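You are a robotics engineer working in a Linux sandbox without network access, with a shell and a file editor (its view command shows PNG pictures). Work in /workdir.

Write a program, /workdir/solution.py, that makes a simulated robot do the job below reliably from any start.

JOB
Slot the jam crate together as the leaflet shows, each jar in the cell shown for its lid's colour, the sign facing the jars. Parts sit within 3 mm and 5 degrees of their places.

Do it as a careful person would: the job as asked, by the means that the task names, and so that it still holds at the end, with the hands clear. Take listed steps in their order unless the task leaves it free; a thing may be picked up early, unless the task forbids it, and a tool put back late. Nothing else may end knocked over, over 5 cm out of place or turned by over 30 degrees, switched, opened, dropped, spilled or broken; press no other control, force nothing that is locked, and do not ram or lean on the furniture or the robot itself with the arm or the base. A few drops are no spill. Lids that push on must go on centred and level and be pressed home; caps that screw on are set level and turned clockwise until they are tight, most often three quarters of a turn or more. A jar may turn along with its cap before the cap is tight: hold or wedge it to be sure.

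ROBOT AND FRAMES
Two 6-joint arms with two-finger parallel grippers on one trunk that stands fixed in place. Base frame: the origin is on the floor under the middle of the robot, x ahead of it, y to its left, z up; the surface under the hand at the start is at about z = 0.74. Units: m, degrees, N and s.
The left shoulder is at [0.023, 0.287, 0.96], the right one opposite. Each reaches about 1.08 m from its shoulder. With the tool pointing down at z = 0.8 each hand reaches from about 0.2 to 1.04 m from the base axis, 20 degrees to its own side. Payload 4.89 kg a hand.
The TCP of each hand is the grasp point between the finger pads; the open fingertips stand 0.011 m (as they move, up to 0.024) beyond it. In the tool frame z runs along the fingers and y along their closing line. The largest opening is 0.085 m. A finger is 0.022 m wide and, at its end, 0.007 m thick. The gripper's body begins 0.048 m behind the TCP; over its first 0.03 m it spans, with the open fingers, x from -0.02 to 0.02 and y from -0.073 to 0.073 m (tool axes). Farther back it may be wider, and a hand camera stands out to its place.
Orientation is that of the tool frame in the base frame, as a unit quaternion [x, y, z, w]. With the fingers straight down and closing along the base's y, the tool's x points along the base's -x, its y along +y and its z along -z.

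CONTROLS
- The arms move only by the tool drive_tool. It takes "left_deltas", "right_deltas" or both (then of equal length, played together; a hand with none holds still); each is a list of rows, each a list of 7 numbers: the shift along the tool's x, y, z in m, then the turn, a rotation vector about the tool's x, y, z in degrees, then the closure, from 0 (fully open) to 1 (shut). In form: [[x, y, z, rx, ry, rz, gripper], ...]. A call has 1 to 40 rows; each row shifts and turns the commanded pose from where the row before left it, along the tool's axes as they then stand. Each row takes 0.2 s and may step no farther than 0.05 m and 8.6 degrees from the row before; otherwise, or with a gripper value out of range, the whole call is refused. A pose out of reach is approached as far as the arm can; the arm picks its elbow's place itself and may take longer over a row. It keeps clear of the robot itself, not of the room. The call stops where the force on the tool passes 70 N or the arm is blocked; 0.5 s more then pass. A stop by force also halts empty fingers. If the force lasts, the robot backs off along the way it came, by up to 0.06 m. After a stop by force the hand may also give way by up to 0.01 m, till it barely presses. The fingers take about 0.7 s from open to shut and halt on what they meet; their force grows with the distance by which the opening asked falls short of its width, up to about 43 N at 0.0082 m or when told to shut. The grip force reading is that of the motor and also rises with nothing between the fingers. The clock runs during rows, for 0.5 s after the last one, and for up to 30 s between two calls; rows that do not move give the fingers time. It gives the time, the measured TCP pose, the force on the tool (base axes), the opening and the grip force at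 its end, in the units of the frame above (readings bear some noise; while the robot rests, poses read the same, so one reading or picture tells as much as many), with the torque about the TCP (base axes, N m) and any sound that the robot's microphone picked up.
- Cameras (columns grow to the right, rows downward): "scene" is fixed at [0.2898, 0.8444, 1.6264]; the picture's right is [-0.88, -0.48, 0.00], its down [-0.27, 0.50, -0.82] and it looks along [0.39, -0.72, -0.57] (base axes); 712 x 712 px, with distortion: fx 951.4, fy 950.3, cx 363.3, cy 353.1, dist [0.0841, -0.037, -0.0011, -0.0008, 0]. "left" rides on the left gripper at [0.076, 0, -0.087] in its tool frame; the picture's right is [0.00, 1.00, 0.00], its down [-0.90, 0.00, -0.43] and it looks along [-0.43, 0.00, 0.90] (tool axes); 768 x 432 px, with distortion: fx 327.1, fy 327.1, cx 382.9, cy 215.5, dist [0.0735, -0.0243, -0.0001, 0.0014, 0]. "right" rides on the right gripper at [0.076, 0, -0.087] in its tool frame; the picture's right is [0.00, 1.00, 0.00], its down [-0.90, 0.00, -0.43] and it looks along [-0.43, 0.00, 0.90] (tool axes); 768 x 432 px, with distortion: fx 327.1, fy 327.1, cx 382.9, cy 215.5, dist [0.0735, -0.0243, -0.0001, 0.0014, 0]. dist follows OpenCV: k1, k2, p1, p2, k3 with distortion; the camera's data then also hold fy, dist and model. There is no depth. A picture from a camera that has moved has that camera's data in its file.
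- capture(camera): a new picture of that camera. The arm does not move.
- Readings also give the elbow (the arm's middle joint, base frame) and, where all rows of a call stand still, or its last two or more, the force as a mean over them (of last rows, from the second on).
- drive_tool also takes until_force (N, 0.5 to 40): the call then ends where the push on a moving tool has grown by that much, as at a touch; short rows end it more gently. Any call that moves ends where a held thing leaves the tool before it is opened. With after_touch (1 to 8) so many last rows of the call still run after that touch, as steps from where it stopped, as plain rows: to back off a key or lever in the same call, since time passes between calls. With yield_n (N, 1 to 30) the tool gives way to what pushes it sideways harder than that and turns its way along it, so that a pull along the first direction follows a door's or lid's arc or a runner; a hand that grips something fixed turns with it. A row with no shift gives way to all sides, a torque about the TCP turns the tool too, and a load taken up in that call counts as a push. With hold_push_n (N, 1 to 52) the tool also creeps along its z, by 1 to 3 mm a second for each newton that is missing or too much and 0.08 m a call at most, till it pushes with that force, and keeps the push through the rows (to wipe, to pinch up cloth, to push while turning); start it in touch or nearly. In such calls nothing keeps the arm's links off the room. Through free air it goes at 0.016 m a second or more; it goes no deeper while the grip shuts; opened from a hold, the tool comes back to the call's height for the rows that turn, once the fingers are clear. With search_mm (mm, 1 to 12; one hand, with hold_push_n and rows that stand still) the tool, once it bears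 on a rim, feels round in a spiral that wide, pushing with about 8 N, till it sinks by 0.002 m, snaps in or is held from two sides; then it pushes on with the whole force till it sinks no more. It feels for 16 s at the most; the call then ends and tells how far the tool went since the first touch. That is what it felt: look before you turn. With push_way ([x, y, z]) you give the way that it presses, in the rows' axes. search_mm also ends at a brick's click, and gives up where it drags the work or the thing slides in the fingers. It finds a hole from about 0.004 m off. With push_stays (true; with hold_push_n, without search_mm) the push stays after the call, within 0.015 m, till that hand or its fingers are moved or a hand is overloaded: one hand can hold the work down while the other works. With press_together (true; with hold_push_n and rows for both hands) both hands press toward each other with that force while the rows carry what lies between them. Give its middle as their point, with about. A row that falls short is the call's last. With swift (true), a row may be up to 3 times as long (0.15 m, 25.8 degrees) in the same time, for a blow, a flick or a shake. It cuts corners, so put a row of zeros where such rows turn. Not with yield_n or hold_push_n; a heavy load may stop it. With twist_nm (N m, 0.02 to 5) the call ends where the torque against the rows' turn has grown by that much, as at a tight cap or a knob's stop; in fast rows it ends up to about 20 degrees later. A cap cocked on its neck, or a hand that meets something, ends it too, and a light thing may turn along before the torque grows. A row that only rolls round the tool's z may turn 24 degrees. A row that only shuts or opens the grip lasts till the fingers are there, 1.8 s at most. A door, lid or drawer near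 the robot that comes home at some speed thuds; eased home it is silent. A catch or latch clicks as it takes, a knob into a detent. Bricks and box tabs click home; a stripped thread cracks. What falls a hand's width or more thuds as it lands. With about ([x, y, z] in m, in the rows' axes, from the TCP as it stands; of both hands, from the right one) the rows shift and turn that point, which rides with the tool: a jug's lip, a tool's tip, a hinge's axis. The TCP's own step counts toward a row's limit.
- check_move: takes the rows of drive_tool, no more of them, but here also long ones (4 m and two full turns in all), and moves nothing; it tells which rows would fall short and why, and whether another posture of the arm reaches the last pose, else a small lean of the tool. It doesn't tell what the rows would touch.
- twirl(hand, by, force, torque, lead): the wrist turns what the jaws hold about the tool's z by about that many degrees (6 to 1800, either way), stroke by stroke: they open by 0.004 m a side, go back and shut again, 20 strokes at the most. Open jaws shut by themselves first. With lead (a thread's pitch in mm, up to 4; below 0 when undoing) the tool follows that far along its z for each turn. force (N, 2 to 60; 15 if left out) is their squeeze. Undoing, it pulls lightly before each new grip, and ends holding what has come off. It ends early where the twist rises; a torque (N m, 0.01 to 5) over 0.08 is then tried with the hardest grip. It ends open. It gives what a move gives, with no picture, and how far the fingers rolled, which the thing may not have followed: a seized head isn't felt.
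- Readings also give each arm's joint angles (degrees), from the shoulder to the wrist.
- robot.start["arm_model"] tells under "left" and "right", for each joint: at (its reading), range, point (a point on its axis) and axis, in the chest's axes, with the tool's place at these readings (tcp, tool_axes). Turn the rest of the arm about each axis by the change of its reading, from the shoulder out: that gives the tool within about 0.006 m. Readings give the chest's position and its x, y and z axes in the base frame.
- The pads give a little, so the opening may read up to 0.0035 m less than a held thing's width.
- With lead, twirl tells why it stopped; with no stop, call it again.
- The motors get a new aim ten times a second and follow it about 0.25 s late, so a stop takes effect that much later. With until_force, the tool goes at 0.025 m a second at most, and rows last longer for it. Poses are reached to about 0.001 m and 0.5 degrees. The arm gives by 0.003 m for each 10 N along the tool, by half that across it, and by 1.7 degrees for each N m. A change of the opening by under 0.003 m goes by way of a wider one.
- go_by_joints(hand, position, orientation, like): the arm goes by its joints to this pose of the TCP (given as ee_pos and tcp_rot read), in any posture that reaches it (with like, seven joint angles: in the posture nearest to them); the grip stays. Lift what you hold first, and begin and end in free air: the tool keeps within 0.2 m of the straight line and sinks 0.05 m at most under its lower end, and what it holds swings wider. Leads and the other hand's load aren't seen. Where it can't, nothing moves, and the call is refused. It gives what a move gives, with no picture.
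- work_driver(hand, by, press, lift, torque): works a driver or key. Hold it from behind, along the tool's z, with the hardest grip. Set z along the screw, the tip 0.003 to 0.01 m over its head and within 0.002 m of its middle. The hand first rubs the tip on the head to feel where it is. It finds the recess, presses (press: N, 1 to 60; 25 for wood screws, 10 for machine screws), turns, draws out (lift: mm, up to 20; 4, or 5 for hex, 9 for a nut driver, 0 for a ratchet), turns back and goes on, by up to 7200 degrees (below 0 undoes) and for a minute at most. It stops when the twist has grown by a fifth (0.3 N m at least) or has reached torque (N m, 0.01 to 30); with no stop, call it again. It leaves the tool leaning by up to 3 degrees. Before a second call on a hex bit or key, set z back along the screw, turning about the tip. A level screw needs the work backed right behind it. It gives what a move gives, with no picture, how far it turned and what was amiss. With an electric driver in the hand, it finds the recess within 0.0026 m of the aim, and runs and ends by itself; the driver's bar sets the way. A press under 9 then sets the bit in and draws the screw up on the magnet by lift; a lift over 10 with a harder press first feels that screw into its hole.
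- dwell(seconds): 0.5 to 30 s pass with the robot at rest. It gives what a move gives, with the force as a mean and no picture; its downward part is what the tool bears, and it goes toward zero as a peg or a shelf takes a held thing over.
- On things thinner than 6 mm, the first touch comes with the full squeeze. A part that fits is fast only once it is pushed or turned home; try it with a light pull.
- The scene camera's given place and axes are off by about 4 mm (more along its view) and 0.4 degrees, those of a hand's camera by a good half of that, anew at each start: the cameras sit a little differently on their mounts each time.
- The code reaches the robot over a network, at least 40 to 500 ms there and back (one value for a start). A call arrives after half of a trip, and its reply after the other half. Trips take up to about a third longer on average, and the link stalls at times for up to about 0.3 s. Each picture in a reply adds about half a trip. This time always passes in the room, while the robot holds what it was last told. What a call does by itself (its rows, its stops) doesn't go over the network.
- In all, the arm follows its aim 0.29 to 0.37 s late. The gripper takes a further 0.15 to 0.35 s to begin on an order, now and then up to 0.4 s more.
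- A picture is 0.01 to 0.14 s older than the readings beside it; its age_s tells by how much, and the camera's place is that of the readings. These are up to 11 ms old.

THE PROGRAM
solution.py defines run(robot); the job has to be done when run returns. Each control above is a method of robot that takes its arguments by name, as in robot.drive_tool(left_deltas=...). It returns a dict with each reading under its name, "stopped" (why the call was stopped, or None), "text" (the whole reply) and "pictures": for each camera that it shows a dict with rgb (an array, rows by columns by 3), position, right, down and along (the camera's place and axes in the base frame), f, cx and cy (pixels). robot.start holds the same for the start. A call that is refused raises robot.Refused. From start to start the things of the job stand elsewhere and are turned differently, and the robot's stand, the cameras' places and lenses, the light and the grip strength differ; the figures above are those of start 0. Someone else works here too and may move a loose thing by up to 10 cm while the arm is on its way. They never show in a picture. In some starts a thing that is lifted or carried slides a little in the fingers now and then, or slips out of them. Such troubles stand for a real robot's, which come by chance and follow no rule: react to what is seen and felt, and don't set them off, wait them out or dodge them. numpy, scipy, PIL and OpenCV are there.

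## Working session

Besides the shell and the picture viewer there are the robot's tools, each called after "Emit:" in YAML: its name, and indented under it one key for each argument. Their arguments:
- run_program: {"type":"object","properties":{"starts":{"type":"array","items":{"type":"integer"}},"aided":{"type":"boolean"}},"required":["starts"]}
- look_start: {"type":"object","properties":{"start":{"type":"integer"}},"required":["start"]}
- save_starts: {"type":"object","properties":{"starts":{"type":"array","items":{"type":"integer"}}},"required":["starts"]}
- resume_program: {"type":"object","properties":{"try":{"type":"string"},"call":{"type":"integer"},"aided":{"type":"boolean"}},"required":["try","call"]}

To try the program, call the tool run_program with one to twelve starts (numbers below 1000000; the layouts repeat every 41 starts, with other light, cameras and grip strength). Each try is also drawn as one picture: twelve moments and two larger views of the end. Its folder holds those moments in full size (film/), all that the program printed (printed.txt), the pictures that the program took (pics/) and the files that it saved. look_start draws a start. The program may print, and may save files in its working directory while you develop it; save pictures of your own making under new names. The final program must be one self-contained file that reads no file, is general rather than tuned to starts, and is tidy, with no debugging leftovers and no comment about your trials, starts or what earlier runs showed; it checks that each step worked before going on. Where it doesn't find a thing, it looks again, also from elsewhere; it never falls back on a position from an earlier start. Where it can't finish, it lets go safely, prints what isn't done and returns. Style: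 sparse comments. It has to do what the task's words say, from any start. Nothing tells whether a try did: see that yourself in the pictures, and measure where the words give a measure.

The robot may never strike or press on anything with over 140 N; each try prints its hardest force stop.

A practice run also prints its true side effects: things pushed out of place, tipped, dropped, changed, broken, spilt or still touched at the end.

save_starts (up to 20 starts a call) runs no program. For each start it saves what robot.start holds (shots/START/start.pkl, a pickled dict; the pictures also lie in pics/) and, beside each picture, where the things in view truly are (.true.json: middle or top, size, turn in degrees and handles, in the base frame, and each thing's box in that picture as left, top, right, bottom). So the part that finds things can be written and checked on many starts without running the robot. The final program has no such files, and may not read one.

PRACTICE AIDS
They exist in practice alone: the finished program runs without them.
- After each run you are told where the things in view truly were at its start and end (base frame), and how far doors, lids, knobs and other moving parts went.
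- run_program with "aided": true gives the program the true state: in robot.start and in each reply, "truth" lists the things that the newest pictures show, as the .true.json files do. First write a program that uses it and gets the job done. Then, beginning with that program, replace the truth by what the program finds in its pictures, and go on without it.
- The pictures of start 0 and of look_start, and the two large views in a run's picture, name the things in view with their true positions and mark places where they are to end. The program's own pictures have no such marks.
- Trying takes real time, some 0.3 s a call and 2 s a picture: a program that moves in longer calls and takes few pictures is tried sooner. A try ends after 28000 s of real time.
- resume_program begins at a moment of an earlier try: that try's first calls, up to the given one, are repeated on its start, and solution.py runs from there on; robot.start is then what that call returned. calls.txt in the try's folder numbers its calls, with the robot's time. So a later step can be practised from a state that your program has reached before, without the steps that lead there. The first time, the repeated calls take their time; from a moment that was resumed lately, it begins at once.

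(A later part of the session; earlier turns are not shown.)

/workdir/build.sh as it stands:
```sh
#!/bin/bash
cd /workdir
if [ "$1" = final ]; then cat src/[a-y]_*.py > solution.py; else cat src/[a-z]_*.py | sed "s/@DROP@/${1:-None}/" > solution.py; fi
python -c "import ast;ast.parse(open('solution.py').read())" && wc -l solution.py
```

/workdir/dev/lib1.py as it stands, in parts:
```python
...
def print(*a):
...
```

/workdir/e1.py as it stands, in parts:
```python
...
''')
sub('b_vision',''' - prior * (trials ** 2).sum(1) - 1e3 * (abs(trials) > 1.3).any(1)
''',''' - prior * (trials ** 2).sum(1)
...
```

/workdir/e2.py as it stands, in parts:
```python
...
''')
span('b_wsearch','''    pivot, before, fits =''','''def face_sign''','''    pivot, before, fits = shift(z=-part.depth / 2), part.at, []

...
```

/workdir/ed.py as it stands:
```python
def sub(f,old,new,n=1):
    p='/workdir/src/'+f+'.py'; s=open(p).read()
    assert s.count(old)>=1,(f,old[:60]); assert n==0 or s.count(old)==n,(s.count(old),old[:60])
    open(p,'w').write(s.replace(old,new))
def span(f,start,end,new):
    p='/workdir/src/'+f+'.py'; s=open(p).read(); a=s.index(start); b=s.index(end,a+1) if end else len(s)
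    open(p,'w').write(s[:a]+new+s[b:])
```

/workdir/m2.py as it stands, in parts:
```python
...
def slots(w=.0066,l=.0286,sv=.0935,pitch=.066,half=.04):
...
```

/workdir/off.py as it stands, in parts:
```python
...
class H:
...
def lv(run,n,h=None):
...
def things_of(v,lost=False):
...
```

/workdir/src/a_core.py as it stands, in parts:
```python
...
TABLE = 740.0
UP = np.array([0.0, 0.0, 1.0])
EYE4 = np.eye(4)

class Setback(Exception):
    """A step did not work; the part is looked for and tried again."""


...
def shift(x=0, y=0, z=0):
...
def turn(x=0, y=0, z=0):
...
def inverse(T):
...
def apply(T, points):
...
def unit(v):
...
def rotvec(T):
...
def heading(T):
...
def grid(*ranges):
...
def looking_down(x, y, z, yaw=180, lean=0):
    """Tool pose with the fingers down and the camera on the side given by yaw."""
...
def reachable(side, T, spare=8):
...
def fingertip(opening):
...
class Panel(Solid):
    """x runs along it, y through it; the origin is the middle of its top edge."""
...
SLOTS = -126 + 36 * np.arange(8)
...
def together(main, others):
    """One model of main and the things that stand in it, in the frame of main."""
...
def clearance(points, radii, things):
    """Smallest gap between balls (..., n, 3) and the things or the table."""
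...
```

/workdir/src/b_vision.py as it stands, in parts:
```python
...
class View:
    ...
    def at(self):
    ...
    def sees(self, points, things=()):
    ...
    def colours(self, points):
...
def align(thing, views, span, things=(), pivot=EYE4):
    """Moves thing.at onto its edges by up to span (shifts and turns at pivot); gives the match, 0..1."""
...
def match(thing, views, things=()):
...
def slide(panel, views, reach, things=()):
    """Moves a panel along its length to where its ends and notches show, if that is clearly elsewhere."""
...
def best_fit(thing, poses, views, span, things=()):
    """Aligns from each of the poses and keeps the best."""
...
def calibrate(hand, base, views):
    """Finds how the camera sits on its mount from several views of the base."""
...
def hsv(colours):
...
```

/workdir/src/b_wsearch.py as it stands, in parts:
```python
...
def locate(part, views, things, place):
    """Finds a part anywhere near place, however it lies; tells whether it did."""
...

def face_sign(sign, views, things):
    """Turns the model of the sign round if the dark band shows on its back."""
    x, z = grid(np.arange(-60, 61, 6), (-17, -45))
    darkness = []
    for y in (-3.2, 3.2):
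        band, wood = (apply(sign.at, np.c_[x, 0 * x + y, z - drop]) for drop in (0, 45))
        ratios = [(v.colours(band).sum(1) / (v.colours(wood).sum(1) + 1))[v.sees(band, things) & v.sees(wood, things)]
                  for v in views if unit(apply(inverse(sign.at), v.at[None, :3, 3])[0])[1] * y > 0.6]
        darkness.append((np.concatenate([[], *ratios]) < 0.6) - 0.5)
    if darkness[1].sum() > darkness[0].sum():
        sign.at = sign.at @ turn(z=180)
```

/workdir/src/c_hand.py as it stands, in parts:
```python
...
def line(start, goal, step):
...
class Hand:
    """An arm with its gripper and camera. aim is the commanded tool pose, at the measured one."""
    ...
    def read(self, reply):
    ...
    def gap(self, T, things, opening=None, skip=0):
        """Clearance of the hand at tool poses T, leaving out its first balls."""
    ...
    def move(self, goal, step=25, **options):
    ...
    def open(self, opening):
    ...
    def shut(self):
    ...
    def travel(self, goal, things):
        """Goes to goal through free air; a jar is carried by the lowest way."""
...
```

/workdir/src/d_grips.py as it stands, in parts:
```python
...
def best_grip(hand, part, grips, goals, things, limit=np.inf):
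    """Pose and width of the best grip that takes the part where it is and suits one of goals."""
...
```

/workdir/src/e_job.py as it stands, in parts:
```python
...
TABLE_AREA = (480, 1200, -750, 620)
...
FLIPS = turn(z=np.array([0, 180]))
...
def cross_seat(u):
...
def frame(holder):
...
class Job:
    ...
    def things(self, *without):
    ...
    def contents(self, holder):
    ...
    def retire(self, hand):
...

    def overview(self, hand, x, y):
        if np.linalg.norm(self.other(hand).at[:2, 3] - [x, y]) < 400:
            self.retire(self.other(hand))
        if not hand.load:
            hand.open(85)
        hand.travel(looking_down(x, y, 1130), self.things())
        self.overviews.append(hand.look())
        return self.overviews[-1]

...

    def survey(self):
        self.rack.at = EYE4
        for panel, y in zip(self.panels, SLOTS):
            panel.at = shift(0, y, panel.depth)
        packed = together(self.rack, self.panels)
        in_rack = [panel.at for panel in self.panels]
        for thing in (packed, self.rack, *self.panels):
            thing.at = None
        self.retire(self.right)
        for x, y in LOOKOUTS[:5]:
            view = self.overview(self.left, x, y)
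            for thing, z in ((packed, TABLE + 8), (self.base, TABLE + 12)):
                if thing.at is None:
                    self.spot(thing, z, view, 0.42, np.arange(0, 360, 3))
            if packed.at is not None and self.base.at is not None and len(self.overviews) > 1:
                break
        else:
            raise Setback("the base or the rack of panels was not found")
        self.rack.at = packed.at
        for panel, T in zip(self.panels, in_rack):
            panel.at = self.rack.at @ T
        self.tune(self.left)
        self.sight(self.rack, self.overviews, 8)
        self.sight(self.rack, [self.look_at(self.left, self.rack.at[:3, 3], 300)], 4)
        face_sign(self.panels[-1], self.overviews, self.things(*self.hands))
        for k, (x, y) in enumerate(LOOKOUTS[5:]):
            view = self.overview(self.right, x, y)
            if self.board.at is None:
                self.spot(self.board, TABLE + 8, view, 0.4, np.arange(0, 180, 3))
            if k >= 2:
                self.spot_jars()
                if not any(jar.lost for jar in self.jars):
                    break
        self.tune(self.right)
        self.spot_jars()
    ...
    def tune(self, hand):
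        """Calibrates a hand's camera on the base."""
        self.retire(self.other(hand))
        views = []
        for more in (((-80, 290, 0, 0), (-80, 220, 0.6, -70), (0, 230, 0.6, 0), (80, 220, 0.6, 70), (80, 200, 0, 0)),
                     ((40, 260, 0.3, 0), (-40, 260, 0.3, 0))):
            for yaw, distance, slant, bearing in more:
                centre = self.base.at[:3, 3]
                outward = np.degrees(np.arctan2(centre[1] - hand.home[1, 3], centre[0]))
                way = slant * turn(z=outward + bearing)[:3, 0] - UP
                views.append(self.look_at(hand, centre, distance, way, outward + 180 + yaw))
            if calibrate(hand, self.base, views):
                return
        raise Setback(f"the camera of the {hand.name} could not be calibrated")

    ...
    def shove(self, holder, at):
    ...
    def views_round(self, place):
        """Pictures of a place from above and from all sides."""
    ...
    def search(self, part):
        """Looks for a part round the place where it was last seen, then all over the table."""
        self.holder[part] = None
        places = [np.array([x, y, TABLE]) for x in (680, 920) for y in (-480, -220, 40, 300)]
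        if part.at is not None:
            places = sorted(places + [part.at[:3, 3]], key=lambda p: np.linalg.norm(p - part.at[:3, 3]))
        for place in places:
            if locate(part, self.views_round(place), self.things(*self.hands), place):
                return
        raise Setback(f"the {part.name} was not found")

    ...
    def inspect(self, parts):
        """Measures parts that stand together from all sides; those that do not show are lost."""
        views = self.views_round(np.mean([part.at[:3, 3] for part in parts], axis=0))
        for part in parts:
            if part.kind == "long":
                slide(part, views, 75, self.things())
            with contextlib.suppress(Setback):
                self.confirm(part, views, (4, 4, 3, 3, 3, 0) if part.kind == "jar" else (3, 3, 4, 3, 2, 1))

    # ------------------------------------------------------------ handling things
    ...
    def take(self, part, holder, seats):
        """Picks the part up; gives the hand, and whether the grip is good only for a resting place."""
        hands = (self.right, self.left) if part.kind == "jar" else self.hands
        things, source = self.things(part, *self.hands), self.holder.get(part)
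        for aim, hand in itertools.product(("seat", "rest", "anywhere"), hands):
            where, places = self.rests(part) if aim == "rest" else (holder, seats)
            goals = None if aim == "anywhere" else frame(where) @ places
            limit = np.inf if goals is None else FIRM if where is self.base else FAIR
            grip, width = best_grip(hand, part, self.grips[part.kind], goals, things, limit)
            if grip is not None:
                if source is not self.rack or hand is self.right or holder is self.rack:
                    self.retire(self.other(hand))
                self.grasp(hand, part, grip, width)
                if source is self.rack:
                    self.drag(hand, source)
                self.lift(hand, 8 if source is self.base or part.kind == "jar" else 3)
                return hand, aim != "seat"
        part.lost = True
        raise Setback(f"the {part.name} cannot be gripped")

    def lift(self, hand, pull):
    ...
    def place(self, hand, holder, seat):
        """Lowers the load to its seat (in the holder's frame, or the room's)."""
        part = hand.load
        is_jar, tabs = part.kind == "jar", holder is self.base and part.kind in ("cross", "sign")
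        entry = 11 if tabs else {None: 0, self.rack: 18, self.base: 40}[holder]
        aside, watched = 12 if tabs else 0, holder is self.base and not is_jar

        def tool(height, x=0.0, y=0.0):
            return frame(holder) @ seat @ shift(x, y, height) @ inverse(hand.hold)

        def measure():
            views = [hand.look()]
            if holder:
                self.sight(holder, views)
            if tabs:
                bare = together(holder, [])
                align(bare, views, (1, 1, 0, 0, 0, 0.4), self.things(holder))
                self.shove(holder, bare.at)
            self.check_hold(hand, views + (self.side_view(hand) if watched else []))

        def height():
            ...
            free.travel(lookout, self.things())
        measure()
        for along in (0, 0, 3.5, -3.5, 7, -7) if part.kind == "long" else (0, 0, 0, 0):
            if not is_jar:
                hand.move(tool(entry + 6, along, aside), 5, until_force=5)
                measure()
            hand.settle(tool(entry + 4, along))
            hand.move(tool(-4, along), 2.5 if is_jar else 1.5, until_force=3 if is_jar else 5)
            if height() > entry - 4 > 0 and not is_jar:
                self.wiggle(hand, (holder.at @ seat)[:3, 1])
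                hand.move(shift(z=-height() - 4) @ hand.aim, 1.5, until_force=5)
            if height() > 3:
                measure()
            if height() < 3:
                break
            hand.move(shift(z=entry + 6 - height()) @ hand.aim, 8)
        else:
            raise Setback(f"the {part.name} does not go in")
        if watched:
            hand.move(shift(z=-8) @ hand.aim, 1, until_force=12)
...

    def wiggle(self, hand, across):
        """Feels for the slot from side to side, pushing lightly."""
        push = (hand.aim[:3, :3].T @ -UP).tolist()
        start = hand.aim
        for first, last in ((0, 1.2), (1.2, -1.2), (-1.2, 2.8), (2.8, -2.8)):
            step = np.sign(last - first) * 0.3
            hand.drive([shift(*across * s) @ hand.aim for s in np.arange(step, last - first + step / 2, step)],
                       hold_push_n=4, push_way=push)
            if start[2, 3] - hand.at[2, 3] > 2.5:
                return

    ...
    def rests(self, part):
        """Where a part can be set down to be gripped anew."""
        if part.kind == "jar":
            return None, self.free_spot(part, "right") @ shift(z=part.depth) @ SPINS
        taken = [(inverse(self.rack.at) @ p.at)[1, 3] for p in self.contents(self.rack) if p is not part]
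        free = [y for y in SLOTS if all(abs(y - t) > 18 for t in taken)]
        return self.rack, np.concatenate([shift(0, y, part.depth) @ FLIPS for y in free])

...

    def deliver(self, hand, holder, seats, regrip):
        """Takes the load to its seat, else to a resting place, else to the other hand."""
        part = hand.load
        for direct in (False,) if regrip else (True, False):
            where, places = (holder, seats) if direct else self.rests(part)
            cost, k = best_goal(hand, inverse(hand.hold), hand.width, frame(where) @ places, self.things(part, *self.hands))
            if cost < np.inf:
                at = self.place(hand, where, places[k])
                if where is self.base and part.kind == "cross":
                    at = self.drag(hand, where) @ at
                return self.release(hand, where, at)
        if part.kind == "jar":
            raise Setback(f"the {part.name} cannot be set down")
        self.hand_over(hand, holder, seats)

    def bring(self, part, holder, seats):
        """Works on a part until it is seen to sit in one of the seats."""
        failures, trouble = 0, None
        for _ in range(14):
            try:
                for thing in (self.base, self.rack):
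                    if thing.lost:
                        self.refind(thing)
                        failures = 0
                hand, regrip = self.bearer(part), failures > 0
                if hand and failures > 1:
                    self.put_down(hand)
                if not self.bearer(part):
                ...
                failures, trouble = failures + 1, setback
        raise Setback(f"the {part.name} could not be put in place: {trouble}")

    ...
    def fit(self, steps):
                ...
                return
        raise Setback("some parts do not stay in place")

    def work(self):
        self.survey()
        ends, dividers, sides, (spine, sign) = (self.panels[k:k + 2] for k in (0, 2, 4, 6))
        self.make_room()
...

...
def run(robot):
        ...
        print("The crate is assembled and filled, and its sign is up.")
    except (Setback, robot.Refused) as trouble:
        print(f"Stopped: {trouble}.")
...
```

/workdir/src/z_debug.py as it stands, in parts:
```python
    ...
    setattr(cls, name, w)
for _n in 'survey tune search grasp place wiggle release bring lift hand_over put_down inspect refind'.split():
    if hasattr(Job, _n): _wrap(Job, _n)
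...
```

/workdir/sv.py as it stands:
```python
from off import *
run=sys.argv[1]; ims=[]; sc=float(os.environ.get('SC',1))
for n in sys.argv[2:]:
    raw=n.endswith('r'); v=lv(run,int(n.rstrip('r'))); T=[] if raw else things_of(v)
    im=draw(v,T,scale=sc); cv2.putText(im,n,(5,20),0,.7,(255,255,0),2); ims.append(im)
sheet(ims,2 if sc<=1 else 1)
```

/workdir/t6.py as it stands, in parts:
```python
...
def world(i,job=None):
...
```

```bash
cd /workdir; awk '$1>=322 && $1<=346' runs/013_start53/log.txt | cut -c1-175; python sv.py 013_start53 100 100r 101 106
```

```text
 324  690.1      sight rack [v102] q0.51 [0.7 0.3 0. ] [ 0.  0. -0.] @ [800.1 199.6 748. ] tilt 0.0
 324  690.1      confirm sign [v102] q0.37 [3.5 0.  0. ] [ 0.  -0.  -0.3] @ [674. 197. 886.] tilt 0.0
 326  694.3      drive left 9 {'until_force': 6} [674.1 196.7 876. ] F [0.1, -0.7, 0.2] w 0.0195 
 327  695.7  lift left hand 3
 328  697.8      drive left 6 {'until_force': 3} [674.4 197.4 899.7] F [0.4, 0.1, -1.2] w 0.0061 
 328  697.8  place left hand base <[  0.  94. 127.] [0. 0. 0.]>
 333  715.5      sight base [v103] q0.70 [-0.6 -2.6  0. ] [0.  0.  0.4] @ [737.8 -68.  752. ] tilt 0.0
 333  715.5      measure base [v103] q0.00 [0. 0. 0.] [0. 0. 0.] @ [737.8 -68.  752. ] tilt 0.0
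 334  715.5      side_view base [v104] q0.58 [-1.8 -0.1 -1.3] [ 0.   0.  -0.3] @ [739.2 -67.  750.7] tilt 0.0
 334  715.5      check_hold sign [v103,v104] q0.62 [-4.3 -0.4  0.1] [-0.   0.2 -0.3] @ [ 793.2 -159.7  922.6] tilt 0.3
 334  715.5      check_hold sign [v103,v104] q0.65 [-4.9 -0.4  0.1] [-0.   0.  -0.3] @ [ 793.8 -159.3  922.6] tilt 0.3
 335  718.6      drive left 6 {'until_force': 5} [ 785.2 -163.6  886.4] F [0.0, 0.1, -0.6] w 0.0061 
 336  718.6      sight base [v105] q0.71 [-0.2  0.   0. ] [ 0.  0. -0.] @ [738.  -67.9 752. ] tilt 0.0
 336  718.6      measure base [v105] q0.32 [0.4 1.  0. ] [0.  0.  0.1] @ [738.1 -69.  752. ] tilt 0.0
 337  718.6      side_view base [v106] q0.60 [-2.  -0.1 -0. ] [ 0.   0.  -0.4] @ [739.7 -67.9 752. ] tilt 0.0
 337  718.6      check_hold sign [v105,v106] q0.66 [-0.2  0.1 -0.9] [-0.  -0.5  0.1] @ [ 789.8 -160.6  895.6] tilt 0.3
 337  718.6      check_hold sign [v105,v106] q0.66 [-0.2  0.1 -0.9] [-0.  -0.5  0.1] @ [ 789.8 -160.6  895.6] tilt 0.3
 339  724.2      drive left 13 {'until_force': 5} [ 780.  -152.8  868.6] F [-0.5, 0.8, 4.1] w 0.0061 
 340  726.9      drive left 8 {'until_force': 12} [ 780.1 -153.3  868.4] F [-1.7, -0.2, -0.2] w 0.0061 stopped in row 8 (left hand): the force on the tool changed by as much
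 340  726.9  release left hand base <[ 784.4 -150.7  879. ] [   0.     0.  -150.5]>
 343  730.7      sight base [v107] q0.73 [-0.4 -0.9  0. ] [0. 0. 0.] @ [738. -68. 752.] tilt 0.0
 344  730.7      side_view base [v108] q0.66 [-1.6  0.9 -0.3] [ 0.   0.  -0.5] @ [739.8 -68.  751.7] tilt 0.0
 344  730.7      slide 0.0
 344  730.7      confirm sign [v107,v108] q0.78 [ 0.   0.  -0.1] [ 0.   0.1 -0. ] @ [ 784.4 -149.8  878.9] tilt 0.1
 344  730.7 inspect [green jar,blue jar,purple jar,red jar,orange jar,yellow jar]
```

View /workdir/view/a.png

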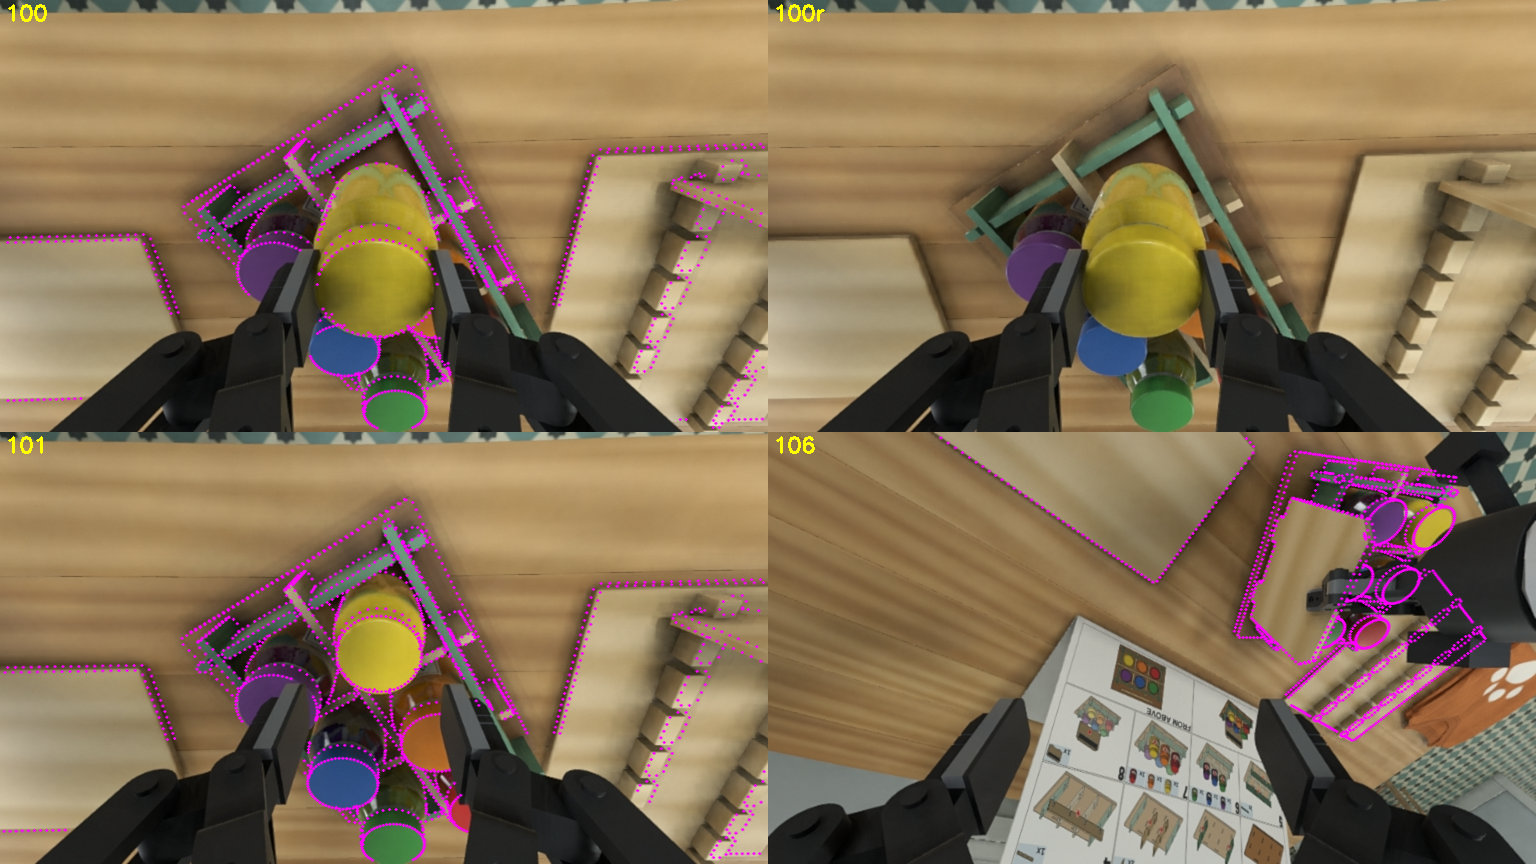

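```bash
cd /workdir; cat > e3.py <<'E'
from ed import *
v='b_vision'; w='b_wsearch'; j='e_job'
span(w,'def face_sign',None,'''def face_sign(sign, views, things):
    """Turns the model of the sign round if the dark band shows on its back, or is missing on its front."""
    x, z = grid(np.arange(-60, 61, 6), np.arange(-18, -45, -6.5))
    evidence = 0
    for side, view in itertools.product((-1, 1), views):
        band, wood = (apply(sign.at, np.c_[x, 0 * x + 3.2 * side, z - drop]) for drop in (0, 40))
        facing = side * unit(view.at[:3, 3] - band.mean(0)) @ sign.at[:3, 1]
        seen = view.sees(band, things) & view.sees(wood, things)
        if facing > 0.25 and seen.sum() > 10:
            ratio = np.median(view.colours(band[seen]).sum(1)) / (np.median(view.colours(wood[seen]).sum(1)) + 1)
            evidence += side * facing * seen.sum() * np.clip(5 * (0.75 - ratio), -1, 1)
    if evidence > 5:
        sign.at = sign.at @ turn(z=180)
    return evidence
''')
sub(j,'''                slide(part, views, 75, self.things())
            with contextlib''','''                slide(part, views, 75, self.things())
            elif part.kind == "sign":
                face_sign(part, views, self.things())
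            with contextlib''')
sub(j,'''            if tabs:
                bare = together(holder, [])
                align(bare, views, (1, 1, 0, 0, 0, 0.4), self.things(holder))
                self.shove(holder, bare.at)
''','''            bare = together(self.base, [])
            if tabs and align(bare, views, (1, 1, 0, 0, 0, 0.4), self.things(holder)) > 0.45:
                self.shove(holder, bare.at)
''')
sub(j,'''            if height() > entry - 4 > 0 and not is_jar:
                self.wiggle(hand, (holder.at @ seat)[:3, 1])
                hand.move(shift(z=-height() - 4) @ hand.aim, 1.5, until_force=5)
''','''            for level, axis in rims:
                if abs(height() - level) < 5:
                    self.wiggle(hand, (holder.at @ seat)[:3, axis])
                    hand.move(shift(z=-height() - 4) @ hand.aim, 1.5, until_force=5)
''')
sub(j,'''        aside, watched = 12 if tabs else 0, holder is self.base and not is_jar
''','''        aside, watched = 12 if tabs else 0, holder is self.base and not is_jar
        rims = [] if is_jar else [(entry, 1)] + watched * [(entry if tabs else 19, 0)]
''')
sub(j,'''    def wiggle(self, hand, across):
        """Feels for the slot from side to side, pushing lightly."""''','''    def wiggle(self, hand, way):
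        """Feels for the slot to and fro, pushing lightly."""''')
sub(j,'shift(*across * s)','shift(*way * s)')
sub(j,'''            if calibrate(hand, self.base, views):
                return
''','''            best_fit(self.base, self.base.at @ FLIPS, views, (6, 6, 6, 0, 0, 2))
            self.base.at[2, 3] = TABLE + 12
            if calibrate(hand, self.base, views):
                return
''')
sub('a_core','''class Setback(Exception):''','''class Failure(Exception):
    """The job cannot be finished."""


class Setback(Exception):''')
sub(j,'''            places = sorted(places + [part.at[:3, 3]], key=lambda p: np.linalg.norm(p - part.at[:3, 3]))
        for place in places:
            if locate(part, self.views_round(place), self.things(*self.hands), place):
                return
        raise Setback(f"the {part.name} was not found")''','''            last = part.at[:3, 3]
            places = [last, last + [30, 30, 0]] + sorted(places, key=lambda p: np.linalg.norm(p - last))
        for place in places:
            if locate(part, self.views_round(place), self.things(*self.hands), place):
                return
        raise Failure(f"the {part.name} was not found")''')
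sub(j,'''raise Setback(f"the {part.name} could not be put''','''raise Failure(f"the {part.name} could not be put''')
sub(j,'''raise Setback("some parts''','''raise Failure("some parts''')
sub(j,'except (Setback, robot.Refused) as trouble','except (Failure, Setback, robot.Refused) as trouble')
sub(j,'''    def survey(self):
        self.rack.at = EYE4''','''    def survey(self, height):
        self.overviews, self.rack.at, self.rack.lost = [], EYE4, False''')
sub(j,'''(packed, self.rack, *self.panels):''','''(packed, self.base, self.rack, *self.panels):''')
sub(j,'''self.overview(self.left, x, y)''','''self.overview(self.left, x, y, height)''')
sub(j,'''self.overview(self.right, x, y)''','''self.overview(self.right, x, y, height)''')
sub(j,'''def overview(self, hand, x, y):''','''def overview(self, hand, x, y, height=1130):''')
sub(j,'''looking_down(x, y, 1130)''','''looking_down(x, y, height)''')
sub(j,'''        self.survey()
''','''        for height in (1130, 1080, 1160):
            with contextlib.suppress(Setback):
                self.survey(height)
                break
        else:
            raise Failure("the base and the rack of panels could not be made out")
''')
E
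python e3.py; ./build.sh; cat > t19.py <<'E'
from off import *
for d in sorted(glob.glob('runs/01[13]*')):
    run=d[5:]; N=len(glob.glob(d+'/v*.pkl')); out=[]
    for ns,w in (((0,1),9),(range(N-5,N),N-1)):
        W=lv(run,w); T=things_of(W); sign=[t for t in T if t.name=='sign']
        if not sign: continue
        sign=sign[0]; h=H(); h.mount=lv(run,7).mount if w==9 else None; V=[lv(run,n,h if w==9 else None) for n in ns]
        a=sign.at; out.append('%.0f'%face_sign(sign,V,T)); sign.at=a@turn(z=180); out.append('flipped %.0f'%face_sign(sign,V,T))
    print(run,*out)
h=H(); V=[lv('013_start55',n,h) for n in range(2,7)]
b=things_of(V[0])[0]; print(best_fit(b,b.at@FLIPS,V,(6,6,6,0,0,2)),b.at[:3,3]); b.at[2,3]=752; print(calibrate(h,b,V),h.mount[:3,3],rotvec(h.mount),b.at[:3,3],[match(b,[v]) for v in V])
b.at=b.at@FLIPS[1]; print('flipped',align(b,V,(6,6,6,0,0,2)))
E
python t19.py
```

```text
1808 solution.py
011_start0 -96 flipped 96 -218 flipped 218
011_start13 -98 flipped 98 0 flipped 0
011_start2 -108 flipped 108 74 flipped -74
011_start3 -107 flipped 107 0 flipped 0
011_start6 -98 flipped 98 -118 flipped 118
011_start7 -120 flipped 120 74 flipped -74
011_start8 -86 flipped 86 0 flipped 0
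011_start9 -96 flipped 96
013_start51 -95 flipped 95 -140 flipped 140
013_start53 -93 flipped 93 -151 flipped 151
013_start55 -128 flipped 128 -38 flipped 38
013_start59 -98 flipped 98 -192 flipped 192
013_start63 -109 flipped 109 -125 flipped 125
013_start67 -94 flipped 94 -106 flipped 106
013_start70 -115 flipped 115 -38 flipped 38
013_start80 -114 flipped 114 -116 flipped 116
0.4497131475513658 [887.42 160.34 757.57]
True [ 1.37 -1.66  5.97] [-0.01 -0.16  0.32] [888.4  160.19 752.  ] [np.float64(0.9013863127240492), np.float64(0.7466607013143065), np.float64(0.8099870319655564), np.float64(0.8160309387004151), np.float64(0.8130820762407421)]
flipped 0.5939145950835597
```

```bash
cd /workdir; python - <<'E'
from ed import *
j='e_job'
sub(j,'''            best_fit(self.base, self.base.at @ FLIPS, views, (6, 6, 6, 0, 0, 2))
            self.base.at[2, 3] = TABLE + 12
            if calibrate(hand, self.base, views):
                return
''','''            if calibrate(hand, self.base, views):
                return best_fit(self.base, self.base.at @ FLIPS, views, (1, 1, 0, 0, 0, 0.4))
''')
E
N=$(ls runs/011_start2/v*.pkl | wc -l); python sv.py 011_start2 $((N-4)) $((N-3)) $((N-2)) $((N-1))
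```

```text
(no output)
```

View /workdir/view/a.png

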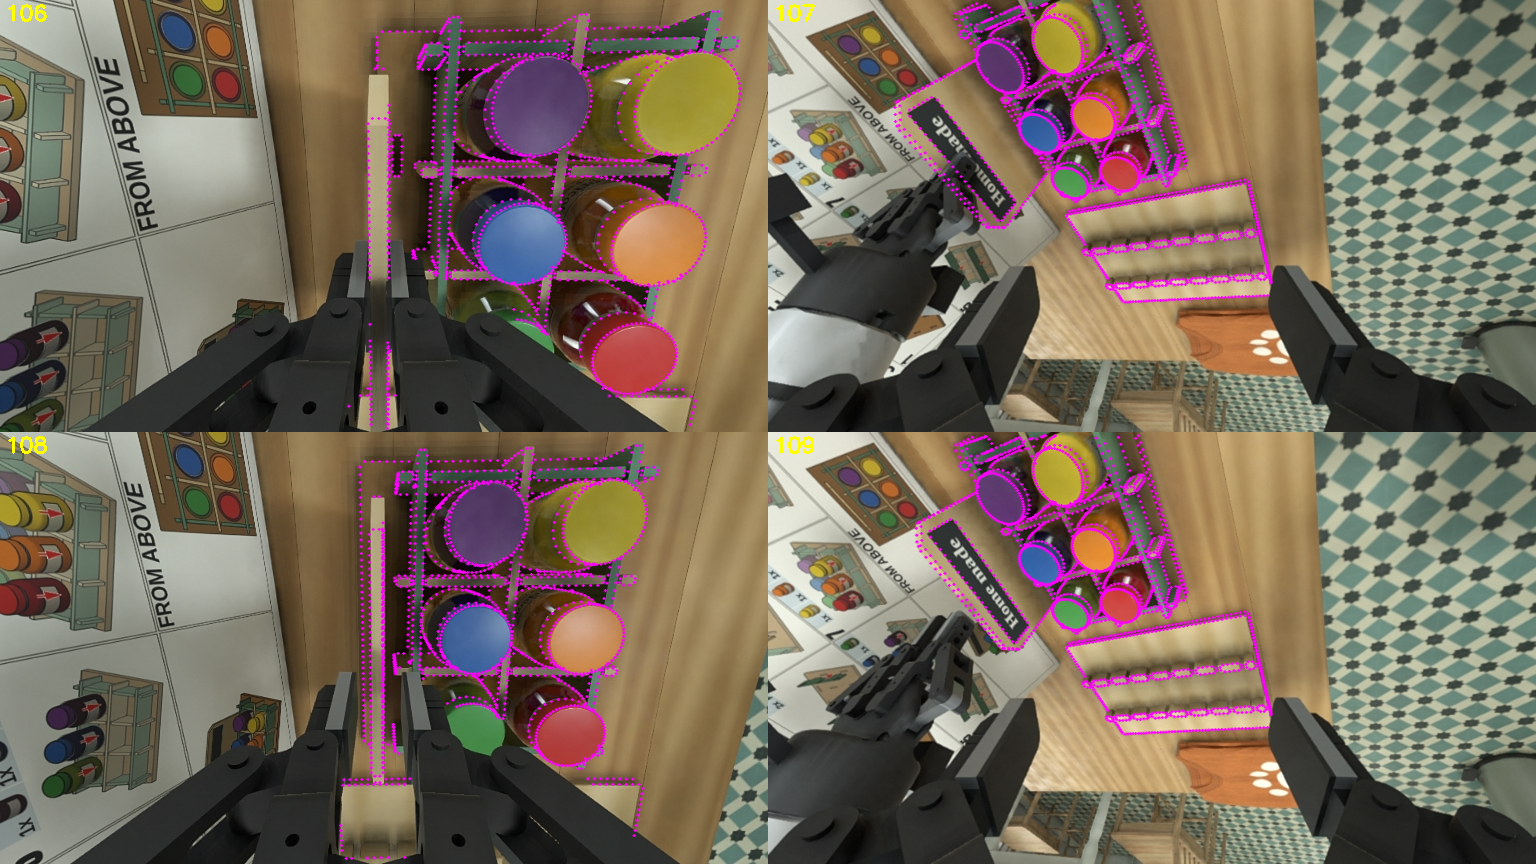

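```bash
cd /workdir; cat > e3.py <<'E'
from ed import *
v='b_vision'; w='b_wsearch'; j='e_job'
sub(w,'''    return evidence\n''','')
sub(j,'''        part.lost = True
        raise Setback(f"the {part.name} cannot be gripped")
''','''        try:
            self.rake(part) or self.clear_round(part)
        finally:
            part.lost = True
        raise Setback(f"the {part.name} cannot be gripped")

    def can_grip(self, part, *without):
        things = self.things(part, *self.hands, *without)
        return any(best_grip(hand, part, self.grips[part.kind], None, things)[0] is not None for hand in self.hands)

    def rake(self, part):
        """Slides a lying panel with the fingertips to the nearest place where it can be gripped."""
        if part.kind == "jar" or abs(part.at[2, 1]) < 0.8:
            return False
        things, trial = self.things(part, *self.hands), Panel(part.name, part.kind)
        x, lean, yaw = grid((0, -12, 12, -45, 45), (0, -20, 20), np.arange(0, 360, 30) + heading(part.at))
        spots = apply(part.at, np.c_[x, 0 * x, 0 * x - part.body / 2]) + 3 * UP
        tools = looking_down(*spots.T, yaw, lean) @ shift(z=-fingertip(0))
        least = min(clearance(apply(part.at, part.skin), 0, things), 0) - 2
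        for distance, bearing in itertools.product((30, 50, 80, 120), np.arange(0, 360, 45) + heading(part.at)):
            way = np.array(line(EYE4, shift(*distance * turn(z=bearing)[:3, 0]), 10))
            trial.at = way[-1] @ part.at
            if (clearance(apply(way @ part.at, part.skin), 0, things).min() < least
                    or not self.over_table(apply(trial.at, part.skin * 0.6)).all() or not self.can_grip(trial, part)):
                continue
            for hand in self.hands:
                passes = shift(z=3) @ way[:, None] @ tools
                good = (reachable(hand.side, passes) & (hand.gap(passes, things, 0) > 1)).all(0)
                if good.any():
                    self.retire(self.other(hand))
                    hand.shut()
                    hand.travel(shift(z=40) @ tools[good][0], self.things())
                    hand.move(shift(z=-48) @ hand.aim, 3, until_force=3)
                    hand.move(way[-1] @ hand.aim, 4, hold_push_n=4, push_way=(-hand.aim[2, :3]).tolist())
                    hand.move(shift(z=60) @ hand.aim, 12)
                    part.at = trial.at
                    return True
        return False

    def clear_round(self, part):
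        """Moves away the one loose neighbour that keeps the hands from a part."""
        for other in self.contents(self.rack) + [jar for jar in self.jars if not self.holder.get(jar)]:
            if other is not part and not other.lost and self.can_grip(part, other):
                where, places = self.rests(other)
                away = np.linalg.norm((frame(where) @ places - other.at)[:, :2, 3], axis=1) > 50
                if away.any():
                    return self.bring(other, where, places[away])
''')
span(j,'''        taken = [(inverse''','''    def deliver''','''        slots = shift(0, SLOTS, part.depth)
        free = clearance(apply(self.rack.at @ slots, part.skin), 0, self.things(part, self.rack, *self.hands)) > 7
        if not free.any():
            raise Setback(f"no free slot for the {part.name}")
        return self.rack, (slots[free, None] @ FLIPS).reshape(-1, 4, 4)

    def over_table(self, points):
        """Which points have wood under them in one of the overviews."""
        wood, points = np.zeros(len(points), bool), points * [1, 1, 0] + TABLE * UP
        for view in self.overviews:
            hue, saturation, _ = hsv(view.colours(points)).T
            wood |= view.sees(points) & (abs(hue - 36) < 20) & (saturation > 0.22)
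        return wood

    def free_spot(self, part, side, keep_out=()):
        """The nearest level place on the table or the board that has room for the part."""
        x, y = grid(np.arange(*TABLE_AREA[:2], 10), np.arange(*TABLE_AREA[2:], 10))
        a, radius = np.radians(np.arange(0, 360, 30)), part.skin[:, 0].max()
        places = np.c_[x, y, 0 * x + TABLE][reachable(side, looking_down(x, y, TABLE + 120, 90), 30)]
        rim = (places[:, None] + max(60, radius) * np.c_[np.cos(a), np.sin(a), 0 * a]).reshape(-1, 3)
        places = places[self.over_table(rim).reshape(-1, len(a)).all(1)]
        things = [*self.things(part, self.board, *self.hands), *keep_out]
        good = np.min([t.distance(places + 10 * UP) for t in things], axis=0) > max(65, radius + 10)
        if self.board.at is not None:
            edge = (abs(apply(inverse(self.board.at), places)[:, :2]) - self.board.high[0, :2]).max(1)
            places[edge < 0, 2] += 8
            good &= abs(edge) > 36
        if not good.any():
            raise Setback(f"no free place for the {part.name}")
        return shift(*min(places[good], key=lambda p: np.linalg.norm(p - part.at[:3, 3])))

''')
sub(j,'''not self.over_table(apply(trial.at, part.skin * 0.6)).all()''','''self.over_table(apply(trial.at, part.skin)).mean() < 0.9''')
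sub('z_debug',"bring lift hand_over","bring lift rake clear_round hand_over")
E
python e3.py; ./build.sh; cat > t20.py <<'E'
exec(open('/workdir/t6.py').read().split("if __name__")[0])
class Stop(Exception): pass
def trav(self,goal,things): print('   travel',self.side,goal[:3,3],rotvec(goal)); self.at=self.aim=goal
def mv(self,goal,step=0,**k): print('   move',(goal-self.aim)[:3,3],k); self.at=self.aim=goal
Hand.travel=trav; Hand.move=mv; Hand.shut=lambda s:None
def mk():
    J,r=world(9); J.overviews=[lv('012_start9',n) for n in (0,1,8,9,10)]; J.retire=lambda h:None
    return J
def cross(J,n):
    for q,u in zip(J.panels[:n],(-99,99,-33,33)): q.at=J.base.at@cross_seat(u)[0]; J.holder[q]=J.base
# long flat beside side panel
for y in (255,300):
    J=mk(); cross(J,4); J.panels[7].at=J.rack.at@shift(0,SLOTS[0],138); p=J.panels[6]; J.holder[p]=None
    p.at=shift(930,y,769)@turn(z=91)@turn(x=90)@shift(z=20); t=time.time(); print('long',y,J.can_grip(p),time.time()-t); t=time.time(); print(J.rake(p),time.time()-t)
    print([ (o.name,J.can_grip(p,o)) for o in J.contents(J.rack)]); print(J.rests(J.panels[5])[1][::2,1,3])
J=mk(); cross(J,3); p=J.panels[3]; J.holder[p]=None
p.at=J.base.at@shift(-66,0,3)@turn(z=90)@turn(x=90)@shift(z=25.5); print('cross',J.can_grip(p)); t=time.time(); print(J.rake(p),time.time()-t)
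J=mk(); cross(J,4); p=J.panels[7]; J.holder[p]=None
for yaw in (0,90,180,270):
    p.at=J.rack.at@shift(0,-70,21)@turn(z=yaw)@turn(x=90)@shift(z=69); print('sign',yaw,clearance(apply(p.at,p.skin),0,J.things(p)),J.can_grip(p))
E
python t20.py
```

```text
1856 solution.py
long 255 True 0.9506299495697021
   travel left [929.85 263.51 835.39] [115.31 117.34 -20.33]
   move [  0.   0. -48.] {'until_force': 3}
   move [30.    0.52  0.  ] {'hold_push_n': 4, 'push_way': [0.34202014332566866, -1.224646799147353e-16, 0.9396926207859083]}
   move [ 0.  0. 60.] {}
True 0.7886953353881836
[('side', True), ('side', True), ('sign', True)]
[-90. -54. -18.  54.]
long 300 False 1.6830363273620605
   travel left [930.   300.   836.89] [126.16 128.39   0.  ]
   move [  0.   0. -48.] {'until_force': 3}
   move [30.    0.52  0.  ] {'hold_push_n': 4, 'push_way': [-0.0, -1.2246467991473532e-16, 1.0]}
   move [ 0.  0. 60.] {}
True 0.802297830581665
[('side', True), ('side', True), ('sign', True)]
[-90. -54. -18.  54.]
cross False
   travel left [722.24  60.97 822.89] [179.75   9.42   0.  ]
   move [  0.   0. -48.] {'until_force': 3}
   move [29.84  3.14  0.  ] {'hold_push_n': 4, 'push_way': [-0.0, -1.224646799147353e-16, 0.9999999999999999]}
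   move [ 0.  0. 60.] {}
True 0.2300128936767578
sign 0 0.0 True
sign 90 0.0 True
sign 180 0.0 True
sign 270 0.0 True
```

```bash
cd /workdir; ls; wc -l src/*.py; cat build.sh; cat lg.sh
```

```text
build.sh
dev
e1.py
e2.py
e3.py
ed.py
geo.py
kin.py
lg.sh
m1.py
m2.py
off.py
pics
qs.py
runs
shots
solution.py
src
start0
sv.py
t1.py
t10.py
t11.py
t12.py
t13.py
t14.py
t15.py
t16.py
t17.py
t18.py
t19.py
t2.py
t20.py
t3.py
t4.py
t5.py
t6.py
t7.py
t8.py
t9.py
tab.py
view
  295 src/a_core.py
  276 src/b_vision.py
  159 src/b_wsearch.py
  193 src/c_hand.py
  123 src/d_grips.py
  711 src/e_job.py
   99 src/z_debug.py
 1856 total
#!/bin/bash
cd /workdir
if [ "$1" = final ]; then cat src/[a-y]_*.py > solution.py; else cat src/[a-z]_*.py | sed "s/@DROP@/${1:-None}/" > solution.py; fi
python -c "import ast;ast.parse(open('solution.py').read())" && wc -l solution.py
#!/bin/bash
# short log: only the recovery events
for d in /workdir/runs/$1*; do echo "== $(basename $d)"; grep -E "SETBACK|FORCED|locate|truth|hand_over|put_down|refind|wiggle|REFUSED|Error|END" $d/log.txt | grep -v "SETBACK forced" | sed -E 's/ +/ /g; s/\[v([0-9]+),[v0-9,]*\]/v\1../' | uniq -f2 -c | cut -c6-150 | head -${2:-40}; done
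```

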